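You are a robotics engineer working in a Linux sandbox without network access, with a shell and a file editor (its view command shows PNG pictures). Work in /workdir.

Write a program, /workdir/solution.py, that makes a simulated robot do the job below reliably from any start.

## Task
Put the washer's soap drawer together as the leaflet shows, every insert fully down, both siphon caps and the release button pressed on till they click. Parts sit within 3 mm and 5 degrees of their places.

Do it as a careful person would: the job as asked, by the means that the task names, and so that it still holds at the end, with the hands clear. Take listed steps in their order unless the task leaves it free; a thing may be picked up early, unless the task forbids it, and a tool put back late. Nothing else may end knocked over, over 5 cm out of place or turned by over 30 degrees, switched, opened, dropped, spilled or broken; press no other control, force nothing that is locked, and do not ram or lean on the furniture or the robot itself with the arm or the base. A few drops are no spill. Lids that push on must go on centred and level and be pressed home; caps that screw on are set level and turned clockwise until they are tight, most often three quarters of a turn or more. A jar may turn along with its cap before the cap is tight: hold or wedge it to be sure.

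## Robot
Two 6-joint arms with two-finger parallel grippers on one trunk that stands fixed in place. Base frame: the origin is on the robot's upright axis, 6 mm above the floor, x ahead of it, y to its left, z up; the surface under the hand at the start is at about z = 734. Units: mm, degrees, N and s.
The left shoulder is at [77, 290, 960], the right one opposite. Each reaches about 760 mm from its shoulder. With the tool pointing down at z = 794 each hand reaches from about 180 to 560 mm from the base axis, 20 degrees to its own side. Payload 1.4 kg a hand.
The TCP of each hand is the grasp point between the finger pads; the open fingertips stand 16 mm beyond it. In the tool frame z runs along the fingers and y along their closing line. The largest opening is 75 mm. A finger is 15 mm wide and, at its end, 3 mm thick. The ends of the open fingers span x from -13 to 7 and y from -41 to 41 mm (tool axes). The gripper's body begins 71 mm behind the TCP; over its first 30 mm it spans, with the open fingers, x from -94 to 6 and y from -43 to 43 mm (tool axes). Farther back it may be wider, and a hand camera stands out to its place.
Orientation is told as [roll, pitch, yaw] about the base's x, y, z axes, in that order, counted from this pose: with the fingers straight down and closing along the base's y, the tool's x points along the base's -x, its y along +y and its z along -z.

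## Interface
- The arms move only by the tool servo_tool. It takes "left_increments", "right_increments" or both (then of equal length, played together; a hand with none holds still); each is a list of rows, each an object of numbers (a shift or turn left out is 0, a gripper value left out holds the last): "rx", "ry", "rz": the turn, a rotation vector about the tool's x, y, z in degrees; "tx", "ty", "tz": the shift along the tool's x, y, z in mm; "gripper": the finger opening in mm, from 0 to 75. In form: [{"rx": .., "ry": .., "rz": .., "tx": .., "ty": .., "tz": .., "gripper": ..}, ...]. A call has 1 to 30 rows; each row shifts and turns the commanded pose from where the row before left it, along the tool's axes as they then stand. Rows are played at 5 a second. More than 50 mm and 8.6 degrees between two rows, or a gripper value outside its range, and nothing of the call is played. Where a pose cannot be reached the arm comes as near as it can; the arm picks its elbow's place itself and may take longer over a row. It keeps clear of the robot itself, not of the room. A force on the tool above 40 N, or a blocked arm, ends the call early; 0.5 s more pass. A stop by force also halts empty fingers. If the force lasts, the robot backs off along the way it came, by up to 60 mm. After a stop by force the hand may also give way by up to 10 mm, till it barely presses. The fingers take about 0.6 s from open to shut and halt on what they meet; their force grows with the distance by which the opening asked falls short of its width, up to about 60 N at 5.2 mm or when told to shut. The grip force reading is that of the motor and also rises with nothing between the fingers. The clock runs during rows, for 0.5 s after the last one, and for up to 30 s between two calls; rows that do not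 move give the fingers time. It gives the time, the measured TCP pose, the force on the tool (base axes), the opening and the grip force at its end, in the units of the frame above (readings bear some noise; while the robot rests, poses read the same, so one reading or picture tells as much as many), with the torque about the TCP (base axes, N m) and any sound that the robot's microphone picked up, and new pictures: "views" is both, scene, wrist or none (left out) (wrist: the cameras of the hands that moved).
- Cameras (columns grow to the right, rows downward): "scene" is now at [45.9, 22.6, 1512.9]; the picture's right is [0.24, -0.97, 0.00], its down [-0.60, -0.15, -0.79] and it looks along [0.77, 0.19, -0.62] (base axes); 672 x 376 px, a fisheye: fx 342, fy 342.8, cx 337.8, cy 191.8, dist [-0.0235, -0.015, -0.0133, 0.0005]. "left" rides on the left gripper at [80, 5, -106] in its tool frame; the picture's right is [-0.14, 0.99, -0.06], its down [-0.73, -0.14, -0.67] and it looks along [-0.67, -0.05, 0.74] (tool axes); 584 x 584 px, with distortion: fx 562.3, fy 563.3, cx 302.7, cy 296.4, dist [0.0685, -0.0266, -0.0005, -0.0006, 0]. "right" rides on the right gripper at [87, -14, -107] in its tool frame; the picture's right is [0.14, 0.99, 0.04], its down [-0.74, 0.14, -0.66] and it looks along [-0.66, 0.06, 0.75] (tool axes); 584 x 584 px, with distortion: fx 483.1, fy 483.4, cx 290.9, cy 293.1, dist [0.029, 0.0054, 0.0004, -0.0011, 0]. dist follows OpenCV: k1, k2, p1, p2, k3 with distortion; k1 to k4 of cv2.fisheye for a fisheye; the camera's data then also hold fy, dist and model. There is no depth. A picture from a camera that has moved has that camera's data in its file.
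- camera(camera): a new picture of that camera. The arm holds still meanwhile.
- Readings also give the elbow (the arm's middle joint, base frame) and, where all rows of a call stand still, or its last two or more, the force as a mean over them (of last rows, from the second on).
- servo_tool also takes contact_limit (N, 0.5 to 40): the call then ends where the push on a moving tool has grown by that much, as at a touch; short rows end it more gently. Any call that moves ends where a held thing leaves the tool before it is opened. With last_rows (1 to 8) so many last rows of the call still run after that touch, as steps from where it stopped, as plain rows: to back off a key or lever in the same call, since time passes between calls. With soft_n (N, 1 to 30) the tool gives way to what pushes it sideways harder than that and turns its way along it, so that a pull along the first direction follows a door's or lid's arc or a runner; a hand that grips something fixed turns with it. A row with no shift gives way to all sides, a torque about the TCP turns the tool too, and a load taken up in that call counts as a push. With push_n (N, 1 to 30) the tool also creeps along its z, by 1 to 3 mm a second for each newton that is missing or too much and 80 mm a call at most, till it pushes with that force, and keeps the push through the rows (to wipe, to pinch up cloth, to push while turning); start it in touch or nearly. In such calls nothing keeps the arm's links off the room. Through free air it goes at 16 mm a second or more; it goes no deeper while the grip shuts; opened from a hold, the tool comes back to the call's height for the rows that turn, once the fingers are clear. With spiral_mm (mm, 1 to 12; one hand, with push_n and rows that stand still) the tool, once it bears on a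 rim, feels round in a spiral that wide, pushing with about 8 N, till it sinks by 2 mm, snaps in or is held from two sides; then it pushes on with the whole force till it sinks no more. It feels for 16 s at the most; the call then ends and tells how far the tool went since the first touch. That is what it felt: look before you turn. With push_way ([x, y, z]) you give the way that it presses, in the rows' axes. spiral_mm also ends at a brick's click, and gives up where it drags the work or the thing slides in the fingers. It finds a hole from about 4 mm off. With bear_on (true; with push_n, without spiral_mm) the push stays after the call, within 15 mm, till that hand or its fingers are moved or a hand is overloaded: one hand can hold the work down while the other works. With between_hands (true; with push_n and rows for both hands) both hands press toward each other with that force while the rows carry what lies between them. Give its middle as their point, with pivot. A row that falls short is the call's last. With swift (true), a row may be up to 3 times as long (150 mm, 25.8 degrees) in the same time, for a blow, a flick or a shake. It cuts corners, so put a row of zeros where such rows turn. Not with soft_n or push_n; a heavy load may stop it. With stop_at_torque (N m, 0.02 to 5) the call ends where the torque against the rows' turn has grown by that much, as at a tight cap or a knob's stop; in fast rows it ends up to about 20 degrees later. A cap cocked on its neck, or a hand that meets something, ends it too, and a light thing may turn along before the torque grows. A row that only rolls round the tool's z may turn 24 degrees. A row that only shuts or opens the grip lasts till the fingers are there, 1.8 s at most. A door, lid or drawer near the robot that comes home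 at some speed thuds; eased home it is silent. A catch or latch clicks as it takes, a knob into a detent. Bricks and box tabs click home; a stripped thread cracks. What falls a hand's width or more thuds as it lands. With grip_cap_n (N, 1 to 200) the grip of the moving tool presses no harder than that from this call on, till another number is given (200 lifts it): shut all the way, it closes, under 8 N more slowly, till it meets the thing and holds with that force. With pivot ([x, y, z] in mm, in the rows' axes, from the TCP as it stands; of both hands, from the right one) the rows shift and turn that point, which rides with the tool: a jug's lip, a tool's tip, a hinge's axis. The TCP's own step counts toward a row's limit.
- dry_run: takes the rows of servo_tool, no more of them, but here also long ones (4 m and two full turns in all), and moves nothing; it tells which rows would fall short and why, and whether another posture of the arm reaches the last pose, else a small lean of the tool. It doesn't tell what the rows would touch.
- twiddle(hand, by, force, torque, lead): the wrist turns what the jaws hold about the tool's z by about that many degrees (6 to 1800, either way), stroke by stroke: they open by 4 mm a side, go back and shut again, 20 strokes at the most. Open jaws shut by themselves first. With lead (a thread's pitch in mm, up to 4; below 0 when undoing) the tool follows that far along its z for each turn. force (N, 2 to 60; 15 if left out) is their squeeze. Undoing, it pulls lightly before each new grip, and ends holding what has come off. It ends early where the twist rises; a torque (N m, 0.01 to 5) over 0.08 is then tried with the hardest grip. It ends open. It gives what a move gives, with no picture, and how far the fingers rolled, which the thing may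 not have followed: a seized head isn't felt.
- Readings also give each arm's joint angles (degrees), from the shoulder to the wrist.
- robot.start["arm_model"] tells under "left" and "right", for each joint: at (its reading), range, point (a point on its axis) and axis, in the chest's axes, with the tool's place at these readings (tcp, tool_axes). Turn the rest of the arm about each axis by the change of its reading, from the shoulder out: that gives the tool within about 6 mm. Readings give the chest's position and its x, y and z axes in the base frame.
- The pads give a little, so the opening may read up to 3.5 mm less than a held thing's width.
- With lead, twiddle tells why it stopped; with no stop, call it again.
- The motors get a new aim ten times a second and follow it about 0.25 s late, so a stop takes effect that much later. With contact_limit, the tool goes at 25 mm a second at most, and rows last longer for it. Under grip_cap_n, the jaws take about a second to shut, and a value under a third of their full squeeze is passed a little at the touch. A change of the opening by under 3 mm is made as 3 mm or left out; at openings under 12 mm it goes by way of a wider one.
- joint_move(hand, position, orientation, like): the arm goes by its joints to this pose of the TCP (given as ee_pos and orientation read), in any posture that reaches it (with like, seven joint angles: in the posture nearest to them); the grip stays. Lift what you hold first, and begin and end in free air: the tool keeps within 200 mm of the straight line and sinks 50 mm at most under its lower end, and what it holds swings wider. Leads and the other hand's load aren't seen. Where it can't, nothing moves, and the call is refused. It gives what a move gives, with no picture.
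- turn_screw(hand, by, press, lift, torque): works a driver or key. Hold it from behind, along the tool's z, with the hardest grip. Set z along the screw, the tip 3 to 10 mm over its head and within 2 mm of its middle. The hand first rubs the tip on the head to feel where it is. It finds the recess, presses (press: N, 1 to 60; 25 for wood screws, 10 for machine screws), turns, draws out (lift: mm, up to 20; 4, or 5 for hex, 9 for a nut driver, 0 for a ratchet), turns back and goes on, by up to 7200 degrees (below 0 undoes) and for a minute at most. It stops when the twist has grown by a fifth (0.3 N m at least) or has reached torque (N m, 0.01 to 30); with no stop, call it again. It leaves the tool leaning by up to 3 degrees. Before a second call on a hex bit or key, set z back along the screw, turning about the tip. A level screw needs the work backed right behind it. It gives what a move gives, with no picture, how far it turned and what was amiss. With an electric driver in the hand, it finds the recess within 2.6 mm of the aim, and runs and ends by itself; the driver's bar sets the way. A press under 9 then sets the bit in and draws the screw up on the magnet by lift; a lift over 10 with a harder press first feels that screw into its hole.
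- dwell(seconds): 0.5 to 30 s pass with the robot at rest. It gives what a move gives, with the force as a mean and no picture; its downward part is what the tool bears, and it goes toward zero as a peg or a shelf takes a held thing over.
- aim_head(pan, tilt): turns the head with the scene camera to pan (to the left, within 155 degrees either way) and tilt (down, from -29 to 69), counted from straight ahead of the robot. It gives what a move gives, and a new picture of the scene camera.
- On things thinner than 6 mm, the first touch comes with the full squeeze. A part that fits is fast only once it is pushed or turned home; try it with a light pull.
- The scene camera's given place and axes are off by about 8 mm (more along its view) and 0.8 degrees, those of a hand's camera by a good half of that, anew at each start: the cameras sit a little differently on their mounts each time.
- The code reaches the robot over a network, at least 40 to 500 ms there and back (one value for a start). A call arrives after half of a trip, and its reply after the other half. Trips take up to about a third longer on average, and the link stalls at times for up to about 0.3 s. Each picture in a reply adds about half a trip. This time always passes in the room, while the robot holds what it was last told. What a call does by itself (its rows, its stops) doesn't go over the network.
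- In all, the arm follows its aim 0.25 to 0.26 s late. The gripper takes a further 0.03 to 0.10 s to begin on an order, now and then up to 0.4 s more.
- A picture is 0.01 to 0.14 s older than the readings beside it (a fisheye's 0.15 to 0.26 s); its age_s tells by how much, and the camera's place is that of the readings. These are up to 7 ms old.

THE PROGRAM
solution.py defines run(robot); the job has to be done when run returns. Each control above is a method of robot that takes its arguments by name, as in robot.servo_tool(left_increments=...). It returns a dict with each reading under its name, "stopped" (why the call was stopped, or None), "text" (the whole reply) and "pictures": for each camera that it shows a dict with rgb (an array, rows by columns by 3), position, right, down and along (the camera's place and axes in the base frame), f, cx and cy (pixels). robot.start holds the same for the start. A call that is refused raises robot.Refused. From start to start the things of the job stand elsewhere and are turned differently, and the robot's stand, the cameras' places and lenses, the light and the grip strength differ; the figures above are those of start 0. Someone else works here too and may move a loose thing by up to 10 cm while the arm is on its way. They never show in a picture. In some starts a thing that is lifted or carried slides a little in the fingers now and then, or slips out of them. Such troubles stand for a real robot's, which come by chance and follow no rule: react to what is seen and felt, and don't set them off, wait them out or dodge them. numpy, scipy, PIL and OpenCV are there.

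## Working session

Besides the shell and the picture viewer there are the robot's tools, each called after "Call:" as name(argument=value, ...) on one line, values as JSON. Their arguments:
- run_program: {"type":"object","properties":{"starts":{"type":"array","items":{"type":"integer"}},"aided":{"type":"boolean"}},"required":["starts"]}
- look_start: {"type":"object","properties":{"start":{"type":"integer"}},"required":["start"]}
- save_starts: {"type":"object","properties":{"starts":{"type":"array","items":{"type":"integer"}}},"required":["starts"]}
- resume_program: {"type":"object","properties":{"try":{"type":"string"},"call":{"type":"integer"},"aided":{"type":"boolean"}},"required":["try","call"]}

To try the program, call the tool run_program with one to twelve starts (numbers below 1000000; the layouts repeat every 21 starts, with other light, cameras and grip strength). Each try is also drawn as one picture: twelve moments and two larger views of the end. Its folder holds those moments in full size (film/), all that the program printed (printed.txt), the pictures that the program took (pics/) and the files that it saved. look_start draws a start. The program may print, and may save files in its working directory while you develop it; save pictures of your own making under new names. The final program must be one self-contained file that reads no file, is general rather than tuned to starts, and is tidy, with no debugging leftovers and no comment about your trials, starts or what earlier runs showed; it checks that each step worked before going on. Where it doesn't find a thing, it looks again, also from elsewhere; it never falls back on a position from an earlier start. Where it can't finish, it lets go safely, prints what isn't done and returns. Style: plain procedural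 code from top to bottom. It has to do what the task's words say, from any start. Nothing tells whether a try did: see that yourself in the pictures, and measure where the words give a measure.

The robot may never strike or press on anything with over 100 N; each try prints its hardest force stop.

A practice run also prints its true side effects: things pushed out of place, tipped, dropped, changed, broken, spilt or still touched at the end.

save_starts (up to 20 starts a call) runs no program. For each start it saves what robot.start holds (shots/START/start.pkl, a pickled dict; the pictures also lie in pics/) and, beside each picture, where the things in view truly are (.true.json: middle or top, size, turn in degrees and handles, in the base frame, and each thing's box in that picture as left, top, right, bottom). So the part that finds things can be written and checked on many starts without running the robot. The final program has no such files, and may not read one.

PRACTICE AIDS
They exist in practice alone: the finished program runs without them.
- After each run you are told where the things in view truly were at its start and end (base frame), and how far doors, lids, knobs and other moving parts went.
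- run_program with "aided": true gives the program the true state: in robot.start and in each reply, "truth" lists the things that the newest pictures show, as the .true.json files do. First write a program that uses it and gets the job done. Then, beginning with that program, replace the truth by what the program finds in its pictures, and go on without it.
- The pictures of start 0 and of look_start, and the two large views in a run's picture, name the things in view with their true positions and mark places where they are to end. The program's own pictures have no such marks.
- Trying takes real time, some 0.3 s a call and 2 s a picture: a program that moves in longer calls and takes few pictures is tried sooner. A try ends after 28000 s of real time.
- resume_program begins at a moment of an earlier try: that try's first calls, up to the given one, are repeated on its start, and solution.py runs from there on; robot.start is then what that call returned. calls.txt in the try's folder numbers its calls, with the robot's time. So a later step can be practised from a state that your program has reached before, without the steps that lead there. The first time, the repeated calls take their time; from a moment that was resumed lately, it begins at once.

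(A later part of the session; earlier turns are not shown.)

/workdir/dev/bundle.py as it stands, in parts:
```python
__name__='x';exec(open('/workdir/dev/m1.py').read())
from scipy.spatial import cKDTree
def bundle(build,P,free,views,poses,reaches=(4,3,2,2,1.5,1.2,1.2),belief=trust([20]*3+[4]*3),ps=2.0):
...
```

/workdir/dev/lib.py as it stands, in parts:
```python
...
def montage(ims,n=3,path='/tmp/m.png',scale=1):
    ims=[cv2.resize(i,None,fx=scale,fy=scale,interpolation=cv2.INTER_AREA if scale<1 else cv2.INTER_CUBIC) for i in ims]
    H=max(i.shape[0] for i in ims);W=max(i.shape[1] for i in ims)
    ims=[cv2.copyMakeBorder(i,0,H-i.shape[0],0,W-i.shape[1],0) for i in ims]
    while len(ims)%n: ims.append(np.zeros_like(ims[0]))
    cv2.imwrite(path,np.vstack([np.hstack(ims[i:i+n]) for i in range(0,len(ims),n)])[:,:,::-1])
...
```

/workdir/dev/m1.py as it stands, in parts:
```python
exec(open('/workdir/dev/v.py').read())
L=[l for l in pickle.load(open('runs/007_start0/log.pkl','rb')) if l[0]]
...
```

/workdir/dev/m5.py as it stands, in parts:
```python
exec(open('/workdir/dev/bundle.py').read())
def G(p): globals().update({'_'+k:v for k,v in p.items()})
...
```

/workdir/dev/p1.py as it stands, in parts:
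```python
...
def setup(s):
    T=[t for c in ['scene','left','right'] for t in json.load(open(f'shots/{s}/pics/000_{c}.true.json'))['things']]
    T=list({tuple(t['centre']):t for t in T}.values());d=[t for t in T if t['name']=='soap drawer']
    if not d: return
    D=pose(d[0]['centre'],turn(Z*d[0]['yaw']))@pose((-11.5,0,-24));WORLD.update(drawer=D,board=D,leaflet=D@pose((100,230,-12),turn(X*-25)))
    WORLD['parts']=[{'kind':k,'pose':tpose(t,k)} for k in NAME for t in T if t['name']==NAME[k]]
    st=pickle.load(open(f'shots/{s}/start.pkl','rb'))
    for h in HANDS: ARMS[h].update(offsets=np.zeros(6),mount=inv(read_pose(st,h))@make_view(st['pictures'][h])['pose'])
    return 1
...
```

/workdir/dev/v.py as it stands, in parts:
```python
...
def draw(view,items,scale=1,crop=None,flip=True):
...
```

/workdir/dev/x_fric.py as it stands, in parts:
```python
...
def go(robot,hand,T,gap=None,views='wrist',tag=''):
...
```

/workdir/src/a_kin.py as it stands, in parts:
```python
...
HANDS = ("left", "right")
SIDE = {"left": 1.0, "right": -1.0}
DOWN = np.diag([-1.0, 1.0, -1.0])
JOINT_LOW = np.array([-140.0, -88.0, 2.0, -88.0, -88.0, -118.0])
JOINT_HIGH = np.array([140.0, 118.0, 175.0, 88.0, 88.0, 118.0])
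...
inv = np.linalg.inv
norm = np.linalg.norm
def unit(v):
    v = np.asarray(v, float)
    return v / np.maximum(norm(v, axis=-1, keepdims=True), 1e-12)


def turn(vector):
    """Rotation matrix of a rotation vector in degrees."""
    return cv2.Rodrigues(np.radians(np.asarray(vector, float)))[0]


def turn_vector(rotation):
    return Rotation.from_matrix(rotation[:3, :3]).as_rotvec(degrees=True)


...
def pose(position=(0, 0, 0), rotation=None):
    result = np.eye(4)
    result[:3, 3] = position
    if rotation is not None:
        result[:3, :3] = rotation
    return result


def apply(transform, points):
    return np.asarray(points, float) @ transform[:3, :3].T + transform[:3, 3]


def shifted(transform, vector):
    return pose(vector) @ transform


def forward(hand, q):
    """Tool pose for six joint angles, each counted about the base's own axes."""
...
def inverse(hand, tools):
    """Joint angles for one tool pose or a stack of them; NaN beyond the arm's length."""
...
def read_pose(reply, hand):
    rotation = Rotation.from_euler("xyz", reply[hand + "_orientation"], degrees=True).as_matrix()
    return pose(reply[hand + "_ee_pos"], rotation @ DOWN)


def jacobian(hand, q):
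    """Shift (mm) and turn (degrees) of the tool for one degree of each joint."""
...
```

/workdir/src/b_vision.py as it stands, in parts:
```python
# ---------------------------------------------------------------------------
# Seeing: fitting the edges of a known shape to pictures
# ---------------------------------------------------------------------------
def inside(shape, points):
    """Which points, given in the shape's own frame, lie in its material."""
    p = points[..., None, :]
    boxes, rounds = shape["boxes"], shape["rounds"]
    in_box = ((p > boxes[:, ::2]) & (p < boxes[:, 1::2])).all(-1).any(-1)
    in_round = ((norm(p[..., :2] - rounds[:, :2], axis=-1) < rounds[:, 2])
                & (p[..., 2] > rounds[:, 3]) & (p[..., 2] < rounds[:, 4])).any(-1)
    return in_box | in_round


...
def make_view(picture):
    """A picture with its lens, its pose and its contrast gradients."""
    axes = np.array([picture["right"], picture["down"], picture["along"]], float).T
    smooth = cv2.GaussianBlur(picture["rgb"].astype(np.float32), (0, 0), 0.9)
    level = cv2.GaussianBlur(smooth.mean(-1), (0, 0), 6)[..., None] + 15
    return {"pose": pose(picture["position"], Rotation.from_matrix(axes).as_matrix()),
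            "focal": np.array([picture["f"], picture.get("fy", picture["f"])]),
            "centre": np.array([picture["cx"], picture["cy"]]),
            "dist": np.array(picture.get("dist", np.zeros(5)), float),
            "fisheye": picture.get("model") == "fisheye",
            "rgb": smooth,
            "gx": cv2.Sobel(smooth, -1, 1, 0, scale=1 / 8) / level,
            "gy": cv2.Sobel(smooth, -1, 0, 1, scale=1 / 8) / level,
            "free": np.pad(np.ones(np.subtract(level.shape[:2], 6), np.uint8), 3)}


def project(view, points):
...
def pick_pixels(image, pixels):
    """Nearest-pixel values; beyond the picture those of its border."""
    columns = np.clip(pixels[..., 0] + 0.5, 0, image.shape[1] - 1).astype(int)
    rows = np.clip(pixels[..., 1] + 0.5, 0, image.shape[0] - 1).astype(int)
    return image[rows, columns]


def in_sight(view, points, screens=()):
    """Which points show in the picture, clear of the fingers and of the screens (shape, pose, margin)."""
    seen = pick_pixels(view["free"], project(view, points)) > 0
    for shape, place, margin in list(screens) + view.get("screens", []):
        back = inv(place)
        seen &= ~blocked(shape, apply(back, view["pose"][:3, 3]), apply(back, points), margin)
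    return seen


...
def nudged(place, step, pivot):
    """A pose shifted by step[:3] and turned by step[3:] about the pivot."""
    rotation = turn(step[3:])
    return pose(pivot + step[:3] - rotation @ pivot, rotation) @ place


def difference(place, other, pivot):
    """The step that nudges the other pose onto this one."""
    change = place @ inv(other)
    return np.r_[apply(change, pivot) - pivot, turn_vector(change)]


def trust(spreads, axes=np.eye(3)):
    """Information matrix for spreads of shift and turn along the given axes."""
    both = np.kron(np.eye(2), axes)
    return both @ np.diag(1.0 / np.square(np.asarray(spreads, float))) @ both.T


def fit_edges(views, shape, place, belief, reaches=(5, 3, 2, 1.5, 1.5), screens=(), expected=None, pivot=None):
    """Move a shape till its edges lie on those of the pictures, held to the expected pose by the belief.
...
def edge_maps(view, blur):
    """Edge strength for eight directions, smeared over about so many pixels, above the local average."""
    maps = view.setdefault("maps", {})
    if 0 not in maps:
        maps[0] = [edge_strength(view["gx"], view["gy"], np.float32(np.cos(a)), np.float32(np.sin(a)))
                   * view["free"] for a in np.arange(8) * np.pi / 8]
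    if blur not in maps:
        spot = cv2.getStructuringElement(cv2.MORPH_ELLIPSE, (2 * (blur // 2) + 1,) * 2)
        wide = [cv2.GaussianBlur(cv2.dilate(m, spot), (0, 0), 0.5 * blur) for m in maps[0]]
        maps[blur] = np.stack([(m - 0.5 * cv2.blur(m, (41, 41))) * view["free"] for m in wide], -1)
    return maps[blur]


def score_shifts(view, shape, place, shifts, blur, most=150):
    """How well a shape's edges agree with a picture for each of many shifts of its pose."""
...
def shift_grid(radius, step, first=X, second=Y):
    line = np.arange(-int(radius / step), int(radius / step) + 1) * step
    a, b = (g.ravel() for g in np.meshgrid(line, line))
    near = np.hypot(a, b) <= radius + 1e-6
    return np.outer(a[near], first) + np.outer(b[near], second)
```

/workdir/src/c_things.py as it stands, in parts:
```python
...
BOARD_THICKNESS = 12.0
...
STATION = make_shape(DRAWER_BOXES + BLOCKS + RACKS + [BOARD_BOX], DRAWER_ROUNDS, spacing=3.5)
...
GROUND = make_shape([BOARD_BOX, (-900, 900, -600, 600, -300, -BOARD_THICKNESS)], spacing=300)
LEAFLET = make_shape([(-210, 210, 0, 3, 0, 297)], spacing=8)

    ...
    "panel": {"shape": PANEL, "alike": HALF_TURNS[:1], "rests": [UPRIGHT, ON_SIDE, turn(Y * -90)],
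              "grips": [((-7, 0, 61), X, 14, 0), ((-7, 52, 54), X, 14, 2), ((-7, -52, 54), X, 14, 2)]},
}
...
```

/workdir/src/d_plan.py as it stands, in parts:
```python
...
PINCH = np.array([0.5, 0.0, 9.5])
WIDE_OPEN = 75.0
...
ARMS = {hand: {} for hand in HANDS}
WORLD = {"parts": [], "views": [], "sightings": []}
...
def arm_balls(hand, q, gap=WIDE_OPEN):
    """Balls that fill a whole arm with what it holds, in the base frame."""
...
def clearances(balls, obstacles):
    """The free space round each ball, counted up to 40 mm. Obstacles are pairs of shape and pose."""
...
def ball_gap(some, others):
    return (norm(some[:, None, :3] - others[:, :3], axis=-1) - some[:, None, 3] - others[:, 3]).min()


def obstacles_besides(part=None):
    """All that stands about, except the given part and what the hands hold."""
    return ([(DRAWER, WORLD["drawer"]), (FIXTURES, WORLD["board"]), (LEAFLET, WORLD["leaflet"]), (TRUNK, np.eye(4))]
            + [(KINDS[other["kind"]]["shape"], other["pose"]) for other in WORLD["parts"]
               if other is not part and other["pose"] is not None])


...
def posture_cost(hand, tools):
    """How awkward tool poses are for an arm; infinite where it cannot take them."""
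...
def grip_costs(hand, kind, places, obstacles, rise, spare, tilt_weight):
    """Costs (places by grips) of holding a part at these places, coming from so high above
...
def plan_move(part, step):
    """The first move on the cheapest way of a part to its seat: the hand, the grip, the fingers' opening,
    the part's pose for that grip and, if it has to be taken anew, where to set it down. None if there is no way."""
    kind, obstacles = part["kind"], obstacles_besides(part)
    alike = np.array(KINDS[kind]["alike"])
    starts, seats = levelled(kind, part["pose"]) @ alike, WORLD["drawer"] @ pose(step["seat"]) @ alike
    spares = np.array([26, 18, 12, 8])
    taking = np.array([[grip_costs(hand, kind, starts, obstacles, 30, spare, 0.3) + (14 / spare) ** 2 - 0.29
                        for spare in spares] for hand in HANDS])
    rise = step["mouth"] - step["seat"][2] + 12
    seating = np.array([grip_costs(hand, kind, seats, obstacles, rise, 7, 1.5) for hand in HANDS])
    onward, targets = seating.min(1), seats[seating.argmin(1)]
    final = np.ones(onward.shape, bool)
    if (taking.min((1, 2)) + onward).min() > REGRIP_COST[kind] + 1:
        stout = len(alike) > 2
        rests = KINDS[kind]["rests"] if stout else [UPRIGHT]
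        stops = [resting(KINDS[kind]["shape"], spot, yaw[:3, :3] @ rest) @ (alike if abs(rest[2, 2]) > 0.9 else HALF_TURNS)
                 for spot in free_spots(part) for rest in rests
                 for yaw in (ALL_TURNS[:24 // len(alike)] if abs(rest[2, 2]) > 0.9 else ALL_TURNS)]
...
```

```bash
cd /workdir && python - <<'E'
import re
s=open('src/c_things.py').read()
s=s.replace('''[((-7, 0, 61), X, 14, 0), ((-7, 52, 54), X, 14, 2), ((-7, -52, 54), X, 14, 2)]},''','''[((-7, 0, 61.5), X, 14, 0), ((-7, 0, 63.5), X, 14, 0.3), ((-7, 25, 63.5), X, 14, 1.5),
                        ((-7, -25, 63.5), X, 14, 1.5), ((-7, 50, 60), X, 14, 3), ((-7, -50, 60), X, 14, 3)]},''')
open('src/c_things.py','w').write(s)
s=open('src/d_plan.py').read()
s=s.replace('''    rise = step["mouth"] - step["seat"][2] + 12
    seating = np.array([grip_costs(hand, kind, seats, obstacles''','''    rise = step["mouth"] - step["seat"][2] + 8
    seating = np.array([grip_costs(hand, kind, pose(4 * Z) @ seats, obstacles''')
open('src/d_plan.py','w').write(s)
s=open('src/b_vision.py').read()
s=s.replace('''            "free": np.pad(np.ones(np.subtract(level.shape[:2], 6), np.uint8), 3)}''','''            "range": np.pad(np.full(np.subtract(level.shape[:2], 6), FAR, np.float32), 3)}''')
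s=s.replace('''    """A picture with its lens, its pose and its contrast gradients."""''','''    """A picture with its lens, its pose, its contrast gradients and how far each pixel can see."""''')
s=s.replace('''    seen = pick_pixels(view["free"], project(view, points)) > 0
    for shape, place, margin in list(screens) + view.get("screens", []):''','''    seen = pick_pixels(view["range"], project(view, points)) > norm(points - view["pose"][:3, 3], axis=-1)
    for shape, place in screens:''')
s=s.replace('apply(back, points), margin)','apply(back, points), 0.3)').replace('screens (shape, pose, margin)','screens (shape, pose)').replace('clear of the fingers and','clear of the arms and')
s=s.replace('''    maps = view.setdefault("maps", {})''','''    maps, free = view.setdefault("maps", {}), view["range"] == FAR''').replace('* view["free"]','* free')
s=s.replace('''def inside(shape, points):''','''FAR = 9999.0


def inside(shape, points):''',1)
open('src/b_vision.py','w').write(s)
E
cat > src/e_arm.py <<'E'
# ---------------------------------------------------------------------------
# Moving. The joints are springs with dry friction, so each is commanded
# a little beyond where it should stop; that lead is learnt along the way.
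# ---------------------------------------------------------------------------
STIFFNESS = np.radians([80.0, 80.0, 80.0, 10.0, 10.0, 10.0])
FIRST_LEADS = np.array([[-0.3, -1.6, -1.0, -0.5, -0.75, -0.8], [0.35, 1.2, 0.6, 0.65, 0.8, 0.8]])
# An arm's errors: joint offsets, sag of the joints under load, the camera's mount, the arm's base.
ERROR_SPREADS = np.array([2, 2, 2, 3, 3, 3] + [0.1, 0.15, 0.15, 1, 1, 0.5] + [4] * 3 + [0.4] * 3 + [2] * 3 + [0.4] * 3)


class Trouble(Exception):
    """A step did not go as planned."""


def weight_torques(hand, q):
    """Roughly the torques (N m) that hold the arm up."""
    def energy(angles):
        elbow = 264 * np.cos(np.radians(angles[1]))
        wrist = elbow + (turn(Y * (angles[1] + angles[2] - 90)) @ (245, 0, 60))[2]
        return 0.00981 * (0.9 * apply(forward(hand, angles), (-40, 0, -100))[2] + wrist + 1.5 * elbow)
    return (np.array([energy(q + step) for step in np.eye(6) * 0.01]) - energy(q)) / np.radians(0.01)


def true_tool(hand, q, errors=None, torques=None):
    """Where the tool really is when the joints read q."""
    errors = ARMS[hand]["errors"] if errors is None else errors
    torques = weight_torques(hand, q) if torques is None else torques
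    return nudged(forward(hand, q + errors[:6] - errors[6:12] * torques), errors[18:], np.array([60, 300 * SIDE[hand], 960]))


def tool_now(hand):
    return true_tool(hand, ARMS[hand]["q"])


def joints_for(hand, tool):
    """The joint readings at which the tool really has this pose, or None."""
    q = inverse(hand, tool) - ARMS[hand]["offsets"]
    for _ in range(3):
        if np.isfinite(q).all():
            q = q + inverse(hand, tool) - inverse(hand, true_tool(hand, q))
    return q if (q > JOINT_LOW + 1).all() and (q < JOINT_HIGH - 1).all() and q[2] > 20 else None


def balls_at(hand, q):
    return arm_balls(hand, q + ARMS[hand]["offsets"], ARMS[hand]["gap"])


def other_hand(hand):
    return HANDS[hand == "left"]


def note_readings(reply):
    for hand in HANDS:
        if hand + "_ee_pos" in reply:
            q = inverse(hand, read_pose(reply, hand))
            ARMS[hand].update(gap=reply[hand + "_finger_gap"], force=np.array(reply[hand + "_ft_force"]))
            if np.isfinite(q).all():
                ARMS[hand]["q"] = q


def jump(robot, hand, tool):
    """A free move by the joints, which also makes the commanded pose known."""
    angles = Rotation.from_matrix(tool[:3, :3] @ DOWN).as_euler("xyz", degrees=True)
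    note_readings(robot.joint_move(hand=hand, position=tool[:3, 3].tolist(), orientation=angles.tolist()))
    ARMS[hand].update(aim=inverse(hand, tool), astray=False)


def play(robot, hand, aims, gap=None):
    """Command one set of joint angles after the other. Tells whether anything clicked."""
    arm, rows, clicked = ARMS[hand], [], False
    for aim in np.clip(aims, JOINT_LOW, JOINT_HIGH):
        whole = inv(forward(hand, arm["aim"])) @ forward(hand, aim)
        count = int(max(norm(whole[:3, 3]) / 47, norm(turn_vector(whole)) / 8.3)) + 1
        tools = [forward(hand, q) for q in np.linspace(arm["aim"], aim, count + 1)]
        for change in (inv(a) @ b for a, b in zip(tools, tools[1:])):
            rows.append(dict(zip(("tx", "ty", "tz", "rx", "ry", "rz"), np.r_[change[:3, 3], turn_vector(change)].tolist())))
        arm["aim"] = aim
    if gap is not None:
        rows[0]["gripper"] = float(np.clip(gap, 0, WIDE_OPEN))
    for first in range(0, len(rows), 30):
        reply = robot.servo_tool(**{hand + "_increments": rows[first:first + 30]})
        note_readings(reply)
        clicked = clicked or "click" in reply["text"].lower()
        if reply["stopped"]:
            arm.update(aim=arm["q"], astray=True)
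            raise Trouble(f"the {hand} arm was stopped: {reply['stopped']}")
    return clicked


def lead_for(hand, change, least=0.15):
    """The commands' lead that moves joints the way of the change and leaves the others at rest."""
    down, up = ARMS[hand]["leads"]
    return (up + down) / 2 + (up - down) / 2 * np.sign(change) * (np.abs(change) > least)


def relax(robot, hand, gap=None, rows=2):
    """Take the tension out of the joints, and set the fingers."""
    return play(robot, hand, [ARMS[hand]["q"] + lead_for(hand, np.zeros(6))] * rows, gap)


def follow(robot, hand, path, stride=35.0, gap=None, learn=True):
    """Go through the joint angles of a path, the tool by about the stride (mm) a row."""
    arm = ARMS[hand]
    corners, aims = [arm["q"]] + list(path), []
    for start, end in zip(corners, corners[1:]):
        sweep = jacobian(hand, (start + end) / 2) @ (end - start)
        count = int(max(norm(sweep[:3]) / stride, norm(sweep[3:]) / min(7.5, stride / 2))) + 1
        aims += list(np.linspace(start, end, count + 1)[1 if aims else 0:] + lead_for(hand, end - start))
    play(robot, hand, aims + aims[-1:] * 2, gap)
    if learn:
        for joint in np.flatnonzero(np.abs(corners[-1] - corners[-2]) > 1):
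            way = int(corners[-1][joint] > corners[-2][joint])
            surprise = arm["aim"][joint] - arm["q"][joint] - arm["leads"][way, joint]
            arm["leads"][way, joint] += 0.3 * np.clip(surprise, -0.7, 0.7)


def go_straight(robot, hand, goal, stride=10.0, learn=False):
    start = tool_now(hand)
    step = difference(goal, start, start[:3, 3])
    shares = np.linspace(0, 1, int(norm(step[:3]) / 25) + 2)[1:]
    path = [joints_for(hand, nudged(start, step * share, start[:3, 3])) for share in shares]
    if path[-1] is None:
        raise Trouble(f"the {hand} hand cannot reach its goal")
    follow(robot, hand, [q for q in path if q is not None], stride, learn=learn)


def correction(hand, goal, point, height_tolerance):
    """How far a point of the tool is from its place in the goal pose, and the joint changes that mend it.
    The large joints move in jerks, so small misses are left to the wrist."""
    q, here = ARMS[hand]["q"], tool_now(hand)
    miss = difference(goal, here, apply(here, point))
    slopes = jacobian(hand, q)
    slopes[:3] += np.cross(np.radians(slopes[3:].T), here[:3, :3] @ point).T
    whole = np.linalg.lstsq(slopes, miss, rcond=1e-3)[0]
    used = np.array([abs(whole[0]) > 0.25, True, abs(whole[2]) > 40 / q[2], True, True, True])
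    used[1] = used[2] or abs(miss[2]) > height_tolerance
    weights = np.array([1, 1, 1 if used[1] else 0.01, 0.05, 0.05, 0.6])
    change = np.zeros(6)
    change[used] = np.linalg.lstsq(slopes[:, used] * weights[:, None], miss * weights, rcond=None)[0]
    return miss, change


def settle(robot, hand, goal, point=PINCH, tolerance=1.0, height_tolerance=1.5, tries=8):
    """Nudge the joints till a point of the tool is at its place in the goal pose. Gives what is left to go."""
    arm, boost = ARMS[hand], np.zeros((2, 6))
    miss, change = correction(hand, goal, point, height_tolerance)
    for _ in range(tries):
        if norm(miss[:2]) < tolerance and abs(miss[2]) < height_tolerance and abs(miss[5]) < tolerance:
            break
        before, way = arm["q"], np.sign(change) * (np.abs(change) > (0.1, 0.1, 0.1, 0.1, 0.12, 0.3))
        sides = (way > 0).astype(int), np.arange(6)
        play(robot, hand, [before + np.abs(way) * change + lead_for(hand, way) + way * boost[sides]] * 2)
        boost[sides] += 0.7 * np.clip(way * (before + change - arm["q"]), -0.3, 0.5)
        miss, change = correction(hand, goal, point, height_tolerance)
    return miss


def raised(hand, q, height):
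    """Joint angles with the tool so much higher, leaning outwards as far as the wrist needs it."""
    tool, across = forward(hand, q), turn(Z * q[0]) @ Y
    for lean in range(0, 60, 4):
        high = inverse(hand, nudged(tool, np.r_[height * Z, -lean * across], tool[:3, 3]))
        if (high > np.minimum(q, JOINT_LOW + 3) - 0.1).all() and (high < np.maximum(q, JOINT_HIGH - 3) + 0.1).all() \
                and high[2] > min(q[2] - 1, 30):
            return high
    return q - (0, height / 8, 0, 0, 0, 0)


def path_room(hand, path, obstacles):
    """The least free space of an arm along a path of joint angles."""
    poses = np.vstack([np.linspace(a, b, int(np.abs((b - a) * (2, 2, 2, 1, 1, 0.6)).max() / 3) + 2)
                       for a, b in zip(path, path[1:])])
    balls = np.vstack([balls_at(hand, q) for q in poses])
    other = balls_at(other_hand(hand), ARMS[other_hand(hand)]["q"])
    return clearances(balls, obstacles + [(GROUND, WORLD["board"])]).min(), ball_gap(balls, other)


def parked(hand):
    return inverse(hand, pose((270, 450 * SIDE[hand], 980), DOWN))


def travel(robot, hand, goal, gap=None):
    """Go to these joint angles over all that stands in the way; the other arm makes room if it must."""
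    if goal is None:
        raise Trouble(f"the {hand} hand cannot reach its goal")
    start, obstacles, choices = ARMS[hand]["q"], obstacles_besides(), []
    wanted = min(18, path_room(hand, [start] * 2, obstacles)[0] - 3, path_room(hand, [goal] * 2, obstacles)[0] - 3)
    for height, drawn_in in ((30, 0), (70, 0), (100, 0), (140, 0), (100, 25), (180, 0), (150, 45)):
        ends = [raised(hand, q, max(WORLD["board"][2, 3] + height - (balls_at(hand, q) @ (0, 0, 1, -1)).min(), 0))
                for q in (start, goal)]
        over = [ends[0], (ends[0] + ends[1]) / 2 + drawn_in * np.array([0, -1, 1, 0, 0, 0]), ends[1]]
        path = [start] + over + [goal]
        room, apart = path_room(hand, path, obstacles)
        choices.append((min(room - wanted, path_room(hand, over, obstacles)[0] - 18), apart, path))
        if choices[-1][0] >= 0:
            break
    margin, apart, path = max(choices, key=lambda choice: choice[0])
    if margin < -15:
        raise Trouble(f"there is no free way for the {hand} hand")
    if apart < 30 and norm(goal - parked(hand)) > 1:
        travel(robot, other_hand(hand), parked(other_hand(hand)))
    follow(robot, hand, [q for before, q in zip(path, path[1:]) if np.abs(q - before).max() > 0.01] or [goal], gap=gap)


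def rise(robot, hand, height, stride=10.0):
    """Lift the tool straight up."""
    q = ARMS[hand]["q"]
    follow(robot, hand, [raised(hand, q, h) for h in np.linspace(0, height, int(height / 25) + 2)[1:]], stride, learn=False)


E
cat > src/f_look.py <<'E'
# ---------------------------------------------------------------------------
# Looking, and learning the arms' and cameras' errors from the drawer
# ---------------------------------------------------------------------------
GAZE = unit((-0.48, 0, 0.88))


def finger_edges(gap):
    """The sharp edges of both fingers as a shape in the tool frame."""
    shape = {"boxes": np.zeros((0, 6)), "rounds": np.zeros((0, 5))}
    lines = [(np.add(ends, (0, gap / 2, 0)) * (1, side, 1), count) for side in (1, -1) for *ends, count in (
        ((-8.1, 0, 15), (-46.6, 1.98, -30), 40), ((6, 3.23, 15), (6, 6.95, -6), 14), ((6, 0, 16), (-3, 0, 16), 6),
        ((6, 8.34, -12), (6, 20.05, -40), 20), ((6, -0.44, 15), (6, 2.79, -40), 20))]
    shape["points"] = np.vstack([np.linspace(*ends, count + 2)[1:-1] for ends, count in lines])
    shape["tangents"] = np.vstack([np.tile(unit(ends[1] - ends[0]), (count, 1)) for ends, count in lines])
    return shape


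def hand_blocks(gap):
    """Eight-cornered blocks that make up the fingers and the body of a hand, in its tool frame."""
    levels = np.r_[np.arange(16, -40, -4), -48, -68]
    backs = np.interp(-levels, (-16, 33, 48), (-7.5, -50, -95))
    thicknesses = np.interp(-levels, (-16, 6, 20, 48), (3.2, 7, 13, 27))
    slices = np.array([[(x, gap / 2 + y, z) for x in (back, 6) for y in (0, thickness)]
                       for z, back, thickness in zip(levels, backs, thicknesses)])
    finger = np.concatenate([slices[:-1], slices[1:]], 1)
    return np.vstack([finger, finger * (1, -1, 1), [[(x, y, z) for x in (-95, -12) for y in (-52, 52) for z in (-54, -95)]]])


def mask_arms(view, own=None):
    """Note where the arms hide the scene in a view."""
    cube = np.array([(x, y, z) for x in (-1, 1) for y in (-1, 1) for z in (-1, 1)])
    blocks = []
    for hand in HANDS:
        blocks += list(apply(tool_now(hand), hand_blocks(ARMS[hand]["gap"])))
        if hand != own:
            blocks += [ball[:3] + cube * ball[3] for ball in balls_at(hand, ARMS[hand]["q"]) if ball[3] > 20]
    local = apply(inv(view["pose"]), blocks)
    nearest = norm(local, axis=-1).min(1)
    hidden = np.full(view["range"].shape, FAR, np.float32)
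    for index in np.argsort(-nearest):
        if local[index, :, 2].min() > 10:
            cv2.fillConvexPoly(hidden, cv2.convexHull(project(view, blocks[index]).astype(np.int32)), nearest[index])
    view["range"] = np.minimum(view["range"], cv2.erode(hidden, np.ones((7, 7), np.uint8)))


def hand_view(robot, hand):
    view = make_view(robot.camera(camera=hand)["pictures"][hand])
    view.update(camera=hand, q=ARMS[hand]["q"], gap=ARMS[hand]["gap"], pose=tool_now(hand) @ ARMS[hand]["mount"])
    mask_arms(view, hand)
    return view


def view_joints(hand, target, azimuths, distance, elevation=58, lowest=95, avoid=None):
    """Joint angles from which a hand's camera sees the target about as wished, and how far they miss the wish."""
    tools, costs = [], []
    for azimuth in range(0, 360, 15):
        askew = np.abs((azimuth - np.array(azimuths) + 180) % 360 - 180).min()
        for slope in range(26, 90, 8):
            rotation = turn(Z * azimuth) @ turn(Y * (slope - 61)) @ DOWN
            for away in distance + np.arange(0, 300, 25):
                tools.append(pose(target - rotation @ (ARMS[hand]["mount"][:3, 3] + GAZE * away), rotation))
                costs.append((askew / 25) ** 2 + ((slope - elevation) / 16) ** 2 + ((away - distance) / 70) ** 2)
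    costs = np.array(costs) + posture_cost(hand, np.array(tools))
    for index in np.argsort(costs)[:np.isfinite(costs).sum()]:
        balls = arm_balls(hand, inverse(hand, tools[index]))
        if ((balls @ (0, 0, 1, -1)).min() > WORLD["board"][2, 3] + lowest
                and (avoid is None or ball_gap(balls, avoid) > 45) and clearances(balls, obstacles_besides()).min() > 25):
            return joints_for(hand, tools[index]), costs[index]
    return None, np.inf


def look_at(robot, hand, target, azimuths, distance, elevation=58, lowest=95):
    travel(robot, hand, view_joints(hand, target, azimuths, distance, elevation, lowest)[0], WIDE_OPEN)
    return hand_view(robot, hand)


def search_about(view, shape, place, radius, roll):
    """Fit a shape whose pose is known within about the radius (mm) and the roll (degrees)."""
    right, down, along = view["pose"][:3, :3].T
    seen = apply(place, shape["points"])
    seen = seen[in_sight(view, seen)]
    pivot = seen.mean(0) if len(seen) else place[:3, 3]
    pixel = norm(pivot - view["pose"][:3, 3]) / view["focal"][0]
    shifts, guesses = shift_grid(radius, 2.5 * pixel, right, down), [(9.0, place)]
    for angle in np.linspace(-roll, roll, 2 * int(roll / 1.5) + 1):
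        for depth in np.arange(-int(radius / 16), int(radius / 16) + 1) * 8:
            guess = nudged(place, np.r_[along * depth, along * angle], pivot)
            scores = score_shifts(view, shape, guess, shifts, 4, 300)
            guesses.append((scores.max(), shifted(guess, shifts[scores.argmax()])))
    guesses.sort(key=lambda guess: -guess[0])
    belief = trust([radius / 2] * 3 + [max(roll / 2, 0.7)] * 3)
    fits = [fit_edges([view], shape, guess, belief, (6, 4, 3, 2, 1.5), expected=place, pivot=pivot) for _, guess in guesses[:5]]
    return max(fits, key=lambda fit: fit["score"])


def find_station(view):
    """The drawer on its board in a view of the head: the best fit over all places and turns within reach."""
    shifts, guesses = shift_grid(330, 9), []
    for yaw in range(0, 360, 5):
        guess = pose((470, -40, 750), turn(Z * yaw))
        scores = score_shifts(view, STATION, guess, shifts, 5, 260)
        guesses.append((scores.max(), shifted(guess, shifts[scores.argmax()])))
    guesses.sort(key=lambda guess: -guess[0])
    fits = [fit_edges([view], STATION, guess, trust([20, 20, 15, 1, 1, 5]), (5, 4, 3, 2, 2, 1.5)) for _, guess in guesses[:6]]
    return max(fits, key=lambda fit: fit["score"])


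def find_leaflet(view):
    shifts, guesses = shift_grid(220, 5), []
    for yaw in range(-30, 31, 3):
        guess = WORLD["board"] @ pose((80, 230, -BOARD_THICKNESS), turn(Z * yaw) @ turn(X * -LEAFLET_LEAN))
        scores = score_shifts(view, LEAFLET, guess, shifts, 4)
        guesses.append((scores.max(), shifted(guess, shifts[scores.argmax()])))
    guesses.sort(key=lambda guess: -guess[0])
    fits = [fit_edges([view], LEAFLET, guess, trust([10, 10, 2, 1, 1, 3])) for _, guess in guesses[:4]]
    return max(fits, key=lambda fit: fit["score"])


def fit_fingers(hand, views):
    """Find the camera's true place on the hand from the fingers in its pictures."""
    arm, shape = ARMS[hand], finger_edges(views[0]["gap"])
    views = [dict(view, pose=arm["given mount"], maps={}, range=np.full_like(view["range"], FAR)) for view in views]
    right, down, along = arm["given mount"][:3, :3].T
    shifts = np.vstack([shift_grid(15, 0.6, right, down) + along * depth for depth in np.arange(-14, 15, 2)])
    scores = sum(score_shifts(view, shape, np.eye(4), shifts, 3, 70) for view in views[:2])
    fit = fit_edges(views, shape, pose(shifts[scores.argmax()]), trust(ERROR_SPREADS[12:18]), expected=np.eye(4))
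    if fit["score"] > 0.5:
        arm["fingers"] = {"mount": inv(fit["pose"]) @ arm["given mount"], "pivot": fit["pivot"],
                          "weights": root_information(fit, [0.2] * 3 + [0.2] * 3)}
        arm["mount"] = arm["fingers"]["mount"]


def root_information(fit, floor):
    """Weights for the misses of a fitted pose, which is never better than the floor (mm and degrees)."""
    spread = inv(fit["information"] + 1e-4 * np.eye(6)) + np.diag(np.square(floor))
    return np.linalg.cholesky(inv((spread + spread.T) / 2)).T


def mount_with(hand, errors):
    given = ARMS[hand]["given mount"]
    return nudged(given, errors[12:18], given[:3, 3])


def calibration_misses(values, hand):
    """Weighted misses of what a hand's camera saw, for the drawer's place (four values) and the arm's errors."""
    drawer, errors = pose(values[:3], turn(Z * values[3])), values[4:]
    mount, misses = mount_with(hand, errors), [errors / ERROR_SPREADS]
    if "fingers" in ARMS[hand]:
        seen = ARMS[hand]["fingers"]
        misses.append(seen["weights"] @ difference(mount, seen["mount"], seen["pivot"]))
    for seen in WORLD["sightings"]:
        if seen["hand"] == hand:
            place = true_tool(hand, seen["q"], errors, seen["torques"]) @ mount @ seen["drawer"]
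            misses.append(seen["weights"] @ difference(place, drawer, seen["pivot"]))
    return np.concatenate(misses)


def calibrate():
    """Find the drawer's true pose and both arms' errors from all sightings so far."""
    values = np.concatenate([WORLD["station"]] + [ARMS[hand]["errors"] for hand in HANDS])
    own = {"left": np.arange(28), "right": np.r_[:4, 28:52]}
    for _ in range(2):
        information, pull = np.zeros((52, 52)), np.zeros(52)
        information[:4, :4] = np.diag(1 / np.square([12, 12, 12, 1.0]))
        pull[:4] = information[:4, :4] @ (WORLD["station by head"] - values[:4])
        for hand, some in own.items():
            misses = calibration_misses(values[some], hand)
            slopes = np.array([calibration_misses(values[some] + step, hand) - misses for step in np.eye(28) * 0.01]) / 0.01
            information[np.ix_(some, some)] += slopes @ slopes.T
            pull[some] -= slopes @ misses
        values = values + np.linalg.solve(information, pull)
    drawer = pose(values[:3], turn(Z * values[3]))
    WORLD.update(station=values[:4], leaflet=drawer @ inv(WORLD["board"]) @ WORLD["leaflet"], board=drawer, drawer=drawer)
    for hand, some in own.items():
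        errors = values[some[4:]]
        sag = errors[6:12] * weight_torques(hand, np.array([0, 50, 65, 55, 0, 0]))
        ARMS[hand].update(errors=errors, offsets=errors[:6] - sag, mount=mount_with(hand, errors))


def head_view(robot, pan=-8):
    """A view of the head with both arms out of the way, and the fit of the drawer in it."""
    view = make_view(robot.aim_head(pan=pan, tilt=54)["pictures"]["scene"])
    view["camera"] = "scene"
    mask_arms(view)
    return view, find_station(view)


def get_bearings(robot):
    """Park the arms and find the drawer and the leaflet with the head."""
    note_readings(robot.start)
    for hand in HANDS:
        view = dict(make_view(robot.start["pictures"][hand]), gap=ARMS[hand]["gap"])
        mount = inv(read_pose(robot.start, hand)) @ view["pose"]
        ARMS[hand].update({"given mount": mount}, mount=mount, errors=np.zeros(24), offsets=np.zeros(6),
                          leads=FIRST_LEADS.copy(), held=None)
        fit_fingers(hand, [view])
        jump(robot, hand, forward(hand, parked(hand)))
    for pan in (-8, 15, -30):
        view, fit = head_view(robot, pan)
        if fit["score"] > 0.35:
            station = np.r_[fit["pose"][:3, 3], np.degrees(np.arctan2(fit["pose"][1, 0], fit["pose"][0, 0]))]
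            WORLD.update({"station by head": station}, station=station, board=fit["pose"], drawer=fit["pose"])
            WORLD["leaflet"] = find_leaflet(view)["pose"]
            WORLD["views"] = [dict(view, board=inv(view["pose"]) @ fit["pose"])]
            calibrate()
            return
    raise Trouble("the drawer is not to be seen")


# Views over the whole board: hand, target in the drawer's frame, azimuth, distance, elevation.
TOUR = [("right", (10, 0), 20, 360, 55), ("right", (0, 30), 90, 300, 55), ("right", (0, 100), 50, 330, 75),
        ("right", (50, 10), -40, 270, 62), ("right", (260, 100), -20, 360, 60), ("right", (270, -60), -30, 360, 65),
        ("right", (220, 0), 100, 360, 45),
        ("left", (-30, 0), -30, 360, 55), ("left", (-60, 20), -95, 290, 62), ("left", (-210, 30), -85, 360, 50),
        ("left", (-250, 50), -10, 360, 58), ("left", (-260, 30), 75, 340, 55)]


def survey(robot):
    """Look over the board with both hands, and calibrate them on the way."""
    for hand in HANDS:
        views = []
        for _, target, azimuth, distance, elevation in (stop for stop in TOUR if stop[0] == hand):
            known = sum(seen["hand"] == hand for seen in WORLD["sightings"])
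            view = look_at(robot, hand, apply(WORLD["board"], (*target, 25)), [azimuth], distance, elevation, 95 if known else 130)
            fit = search_about(view, STATION, WORLD["board"], *((60, 9), (24, 3), (12, 1.5))[min(known, 2)])
            views.append(view)
            log("tour", hand, target, round(fit["score"], 2), fit["count"], difference(fit["pose"], WORLD["board"], fit["pivot"]))
            if fit["score"] > 0.5 and fit["count"] > 120:
                WORLD["sightings"].append({"hand": hand, "q": view["q"], "torques": weight_torques(hand, view["q"]),
                                           "drawer": inv(view["pose"]) @ fit["pose"], "pivot": fit["pivot"],
                                           "weights": root_information(fit, [0.7] * 3 + [0.15] * 3)})
                calibrate()
        if sum(seen["hand"] == hand for seen in WORLD["sightings"]) < 2:
            raise Trouble(f"the {hand} hand's camera does not find the drawer")
        fit_fingers(hand, views)
        WORLD["views"] += views
        travel(robot, hand, parked(hand))
    calibrate()
    for view in WORLD["views"]:
        hand = view["camera"]
        view["pose"] = true_tool(hand, view["q"]) @ ARMS[hand]["mount"] if hand in HANDS else WORLD["board"] @ inv(view["board"])


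E
sed -i 's/^LEAFLET = /LEAFLET_LEAN = 25.0\nLEAFLET = /' src/c_things.py
cat > /tmp/a.py <<'E'
exec(open('/workdir/dev/bundle.py').read().replace("__name__='x';exec(open('/workdir/dev/m1.py').read())","exec(open('/workdir/dev/v.py').read())"))
ims=[];VS=[];PS=[]
for s in (5,6,11,14,18,19,0):
    d=pickle.load(open(f'shots/{s}/start.pkl','rb'));v=make_view(d['pictures']['scene']);t=time.time();f=find_station(v);t1=time.time()
    WORLD['board']=f['pose'];l=find_leaflet(v);print(s,f['score'].round(2),f['pose'][:3,3],l['score'].round(2),(inv(f['pose'])@l['pose'])[:3,3],t1-t,time.time()-t1)
    ims.append(draw(v,[(STATION,f['pose']),(LEAFLET,l['pose'])],1.5))
montage([ims[i][:,150:850] for i in (0,1,2,5)],2)
E
python /tmp/a.py
```

```text
5 0.54 [503.61 -62.51 755.8 ] 0.72 [ 17.2  211.35 -10.17] 10.008954524993896 1.8187501430511475
6 0.57 [485.04 -48.31 753.54] 0.73 [107.44 206.99  -8.99] 9.335555076599121 1.7315819263458252
11 0.58 [482.73  12.02 733.78] 0.73 [ 75.14 230.14  -6.2 ] 9.117229461669922 1.6511144638061523
14 0.54 [462.65  43.04 757.26] 0.33 [108.34  24.55 -14.81] 8.639591693878174 1.6621766090393066
18 0.57 [476.53 -18.94 756.34] 0.77 [ -4.46 244.21 -10.31] 9.186786413192749 1.7657256126403809
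19 0.56 [483.9   44.13 748.19] 0.7 [ -8.34 219.4   -6.75] 8.978533744812012 1.6677727699279785
0 0.56 [441.19  -0.83 753.4 ] 0.77 [135.03 216.64  -9.77] 8.394048929214478 1.6410067081451416
```

View /tmp/m.png

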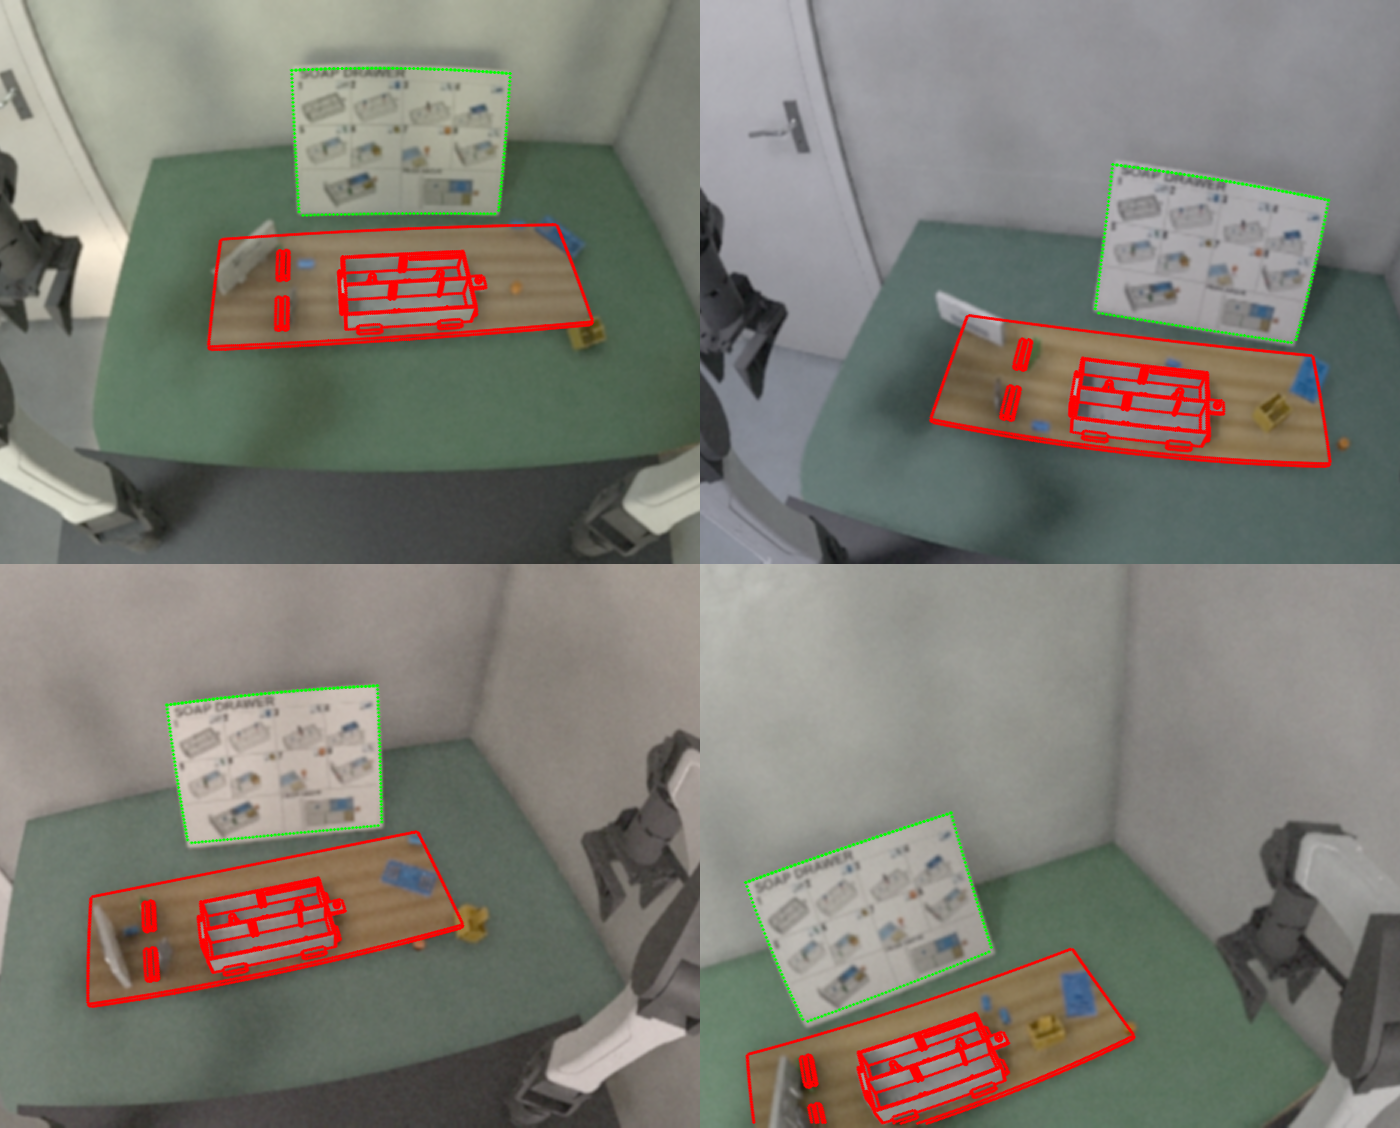

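```bash
cd /workdir && df -h . | tail -1; ls runs/007_start0/pics | head -5; head -8 runs/007_start0/calls.txt | cut -c1-150; python - <<'E'
s=open('src/f_look.py').read()
s=s.replace('for yaw in range(0, 360, 5):\n        guess = pose((470','for yaw in range(-126, -50, 4):\n        guess = pose((470').replace('trust([10, 10, 2, 1, 1, 3])','trust([10, 10, 0.5, 1, 4, 3])')
open('src/f_look.py','w').write(s)
E
cat > build.py <<'E'
"""build.py [dev/x_name.py | dev | final]"""
import glob,sys,re
mode=sys.argv[1]
src=''.join(open(f).read() for f in sorted(glob.glob('/workdir/src/*.py'))).rstrip()+'\n'
if mode=='final':
    src=''.join(l for l in src.splitlines(True) if not re.match(r'\s*(log|checkpoint|keep)\(',l))
else:
    src+='\n\n'+(open(mode).read() if mode!='dev' else '')+open('/workdir/dev/tail.py').read()
    if len(sys.argv)>2: src+='\nRESUME=%r\n'%open(sys.argv[2],'rb').read()
compile(src,'solution.py','exec');open('/workdir/solution.py','w').write(src);print(len(src.splitlines()),'lines')
E
cat > dev/tail.py <<'E'

import pickle,time,faulthandler,traceback,zlib
np.set_printoptions(precision=1,suppress=True,linewidth=200)
RESUME=None;DEV={'calls':0,'pics':0,'t':0,'replies':[],'kept':[],'wait':0}
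def log(*a):
    print('%d/%d'%(DEV['calls'],DEV['pics']),*[round(float(x),2) if isinstance(x,(float,np.floating)) else x for x in a],file=DEV['log'],flush=True)
def slim(x):
    if isinstance(x,dict) and 'gx' in x:
        return {k:(('z',zlib.compress(v.tobytes()),v.shape) if k=='range' else v) for k,v in x.items() if k not in('gx','gy','rgb','maps','tints','likeness')}
    if isinstance(x,(list,tuple)): return type(x)(slim(y) for y in x)
    return x
def keep(tag,*a):
    DEV['kept'].append(pickle.loads(pickle.dumps((tag,DEV['calls'])+tuple(slim(x) for x in a))))
def checkpoint(tag):
    log('checkpoint',tag)
    pickle.dump((tag,ARMS,{k:slim(v) for k,v in WORLD.items()}),open('state_%04d.pkl'%DEV['calls'],'wb'))
_make_view=make_view
def make_view(picture):
    return dict(_make_view(picture),pic=picture.get('pic',0))
class Proxy:
    def __init__(s,r): s.r=r;s.start=r.start;s.Refused=r.Refused
    def __getattr__(s,name):
        def call(**kw):
            faulthandler.dump_traceback_later(400,exit=True,file=DEV['log'])
            if DEV['calls']>3500 or time.time()-DEV['t0']>3600: raise SystemError('budget')
            t=time.time();DEV['calls']+=1;r=getattr(s.r,name)(**kw);DEV['wait']+=time.time()-t
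            for p in r.get('pictures',{}).values(): DEV['pics']+=1;p['pic']=DEV['pics']
            DEV['t']=r.get('time_s',DEV['t'])
            DEV['replies'].append((name,{h:ARMS[h].get('aim') for h in HANDS},[k for k in kw],{k:v for k,v in r.items() if k not in('pictures',)}))
            snd=[l for l in r.get('text','').splitlines() if 'sound' in l.lower() or 'heard' in l.lower()]
            if r.get('stopped') or snd: log('!!',r.get('stopped'),snd)
            return r
        return call
_run=run
def run(robot):
    DEV.update(log=open('log.txt','w'),t0=time.time())
    faulthandler.dump_traceback_later(400,exit=True,file=DEV['log'])
    try:
        if RESUME:
            tag,a,w=pickle.loads(RESUME);w['views']=[];WORLD.update(w)
            for h in HANDS: ARMS[h].update(a[h])
            resume(Proxy(robot),tag)
        else: _run(Proxy(robot))
    except Exception: print(traceback.format_exc()[-900:])
    finally:
        faulthandler.cancel_dump_traceback_later()
        pickle.dump(DEV['replies'],open('replies.pkl','wb'));pickle.dump(DEV['kept'],open('kept.pkl','wb'))
        print('calls %d pics %d sim %.0f real %.0f wait %.0f'%(DEV['calls'],DEV['pics'],DEV['t'],time.time()-DEV['t0'],DEV['wait']))
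E
cat > dev/x_survey.py <<'E'
def run(robot):
    get_bearings(robot);survey(robot);checkpoint('surveyed')
    for h in HANDS: log(h,np.array2string(ARMS[h]['errors'],precision=2),ARMS[h]['leads'].ravel())
    print(WORLD['station'],apply(WORLD['drawer'],(11.5,0,24)))
    rng=np.random.default_rng(0)
    for h in HANDS[1:]:
      for k in range(NTEST):
        G=pose(apply(WORLD['drawer'],(rng.uniform(0,120),rng.uniform(-30,30),100)),turn(Z*rng.uniform(-30,90))@turn(Y*rng.uniform(-25,-10))@DOWN)
        travel(robot,h,joints_for(h,shifted(G,Z*30)));go_straight(robot,h,G)
        c=DEV['calls'];m0=correction(h,G,PINCH,1.5)[0];m=settle(robot,h,G,tolerance=0.7,tries=10);c=DEV['calls']-c
        G=shifted(G,-6*Z);go_straight(robot,h,G,3)
        log('settle',m0,c,m,correction(h,G,PINCH,1.5)[0])
NTEST=12
E
python build.py dev/x_survey.py
```

```text
/dev/vda        252G  1.7G   80G   2% /
000_left.json
000_left.png
000_right.json
000_right.png
000_scene.json
1 1.5 s joint_move
2 2.3 s joint_move
3 3.6 s aim_head
4 5.3 s servo_tool
5 9.5 s servo_tool
6 11.1 s servo_tool
7 12.7 s servo_tool
8 15.8 s servo_tool
1171 lines
```

Call:
run_program(starts=[1,4])

```text
start 1: the program ran to its end; ended at 92 s after 34 calls; force stops 0; side effects: none; picture: runs/010_start1/film.png
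truly, at the start (base frame, mm): grey divider middle [454.0, 224.0, 775.0], turned 97.0 degrees; green liquid gate middle [558.0, 236.0, 775.0], turned 97.0 degrees; yellow strainer middle [426.0, -277.0, 769.0], turned 109.0 degrees; blue grille middle [627.0, -194.0, 755.0], turned 32.0 degrees; front panel middle [444.0, 279.0, 777.0], turned -46.0 degrees; blue siphon cap middle [658.0, 280.0, 740.0], turned -6.0 degrees; blue siphon cap middle [558.0, -153.0, 752.0], turned 157.0 degrees
truly, at the end (base frame, mm): grey divider middle [454.0, 224.0, 775.0], turned 97.0 degrees; green liquid gate middle [558.0, 236.0, 775.0], turned 97.0 degrees; yellow strainer middle [426.0, -277.0, 769.0], turned 109.0 degrees; blue grille middle [627.0, -194.0, 755.0], turned 32.0 degrees; front panel middle [444.0, 279.0, 777.0], turned -46.0 degrees; blue siphon cap middle [658.0, 280.0, 740.0], turned -6.0 degrees; blue siphon cap middle [558.0, -153.0, 752.0], turned 157.0 degrees; orange release button middle [518.0, -164.0, 751.0], turned 38.0 degrees; soap drawer middle [506.0, -3.0, 768.0], turned -83.0 degrees; drawer work board middle [545.0, 13.0, 745.0], turned -83.0 degrees; soap drawer leaflet middle [822.0, 13.0, 865.0], turned -83.0 degrees
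[506.8  14.4 741.5 -81.9] [508.4   3.  765.5]
Traceback (most recent call last):
  File "solution.py", line 1166, in run
    else: _run(Proxy(robot))
          ~~~~^^^^^^^^^^^^^^
  File "solution.py", line 1119, in run
    travel(robot,h,joints_for(h,shifted(G,Z*30)));go_straight(robot,h,G)
    ~~~~~~^^^^^^^^^^^^^^^^^^^^^^^^^^^^^^^^^^^^^^^
  File "solution.py", line 842, in travel
    raise Trouble(f"the {hand} hand cannot reach its goal")
<run_path>.Trouble: the right hand cannot reach its goal

calls 34 pics 13 sim 92 real 91 wait 55

start 4: the program ran to its end; ended at 208 s after 86 calls; force stops 0; side effects: none; picture: runs/010_start4/film.png
truly, at the start (base frame, mm): grey divider middle [482.0, 218.0, 781.0], turned 96.0 degrees; green liquid gate middle [572.0, 171.0, 781.0], turned 78.0 degrees; yellow strainer middle [409.0, -362.0, 781.0], turned 179.0 degrees; blue grille middle [500.0, -276.0, 762.0], turned 2.0 degrees; front panel middle [494.0, 264.0, 783.0], turned 101.0 degrees; blue siphon cap middle [661.0, 224.0, 758.0], turned 101.0 degrees; blue siphon cap middle [646.0, -205.0, 752.0], turned 8.0 degrees; orange release button middle [359.0, -307.0, 748.0], turned 92.0 degrees; soap drawer middle [484.0, -35.0, 774.0], turned -96.0 degrees; drawer work board middle [525.0, -28.0, 751.0], turned -96.0 degrees
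truly, at the end (base frame, mm): grey divider middle [482.0, 218.0, 781.0], turned 96.0 degrees; green liquid gate middle [572.0, 171.0, 781.0], turned 78.0 degrees; blue grille middle [500.0, -276.0, 762.0], turned 2.0 degrees; front panel middle [494.0, 264.0, 783.0], turned 101.0 degrees; blue siphon cap middle [661.0, 224.0, 758.0], turned 101.0 degrees; blue siphon cap middle [646.0, -205.0, 752.0], turned 8.0 degrees; orange release button middle [359.0, -307.0, 748.0], turned 92.0 degrees; soap drawer middle [484.0, -35.0, 774.0], turned -96.0 degrees; drawer work board middle [525.0, -28.0, 751.0], turned -96.0 degrees; soap drawer leaflet middle [776.0, -135.0, 871.0], turned -98.0 degrees
[484.6 -39.8 752.4 -98.1] [483.  -51.2 776.4]
calls 86 pics 13 sim 208 real 151 wait 112
```

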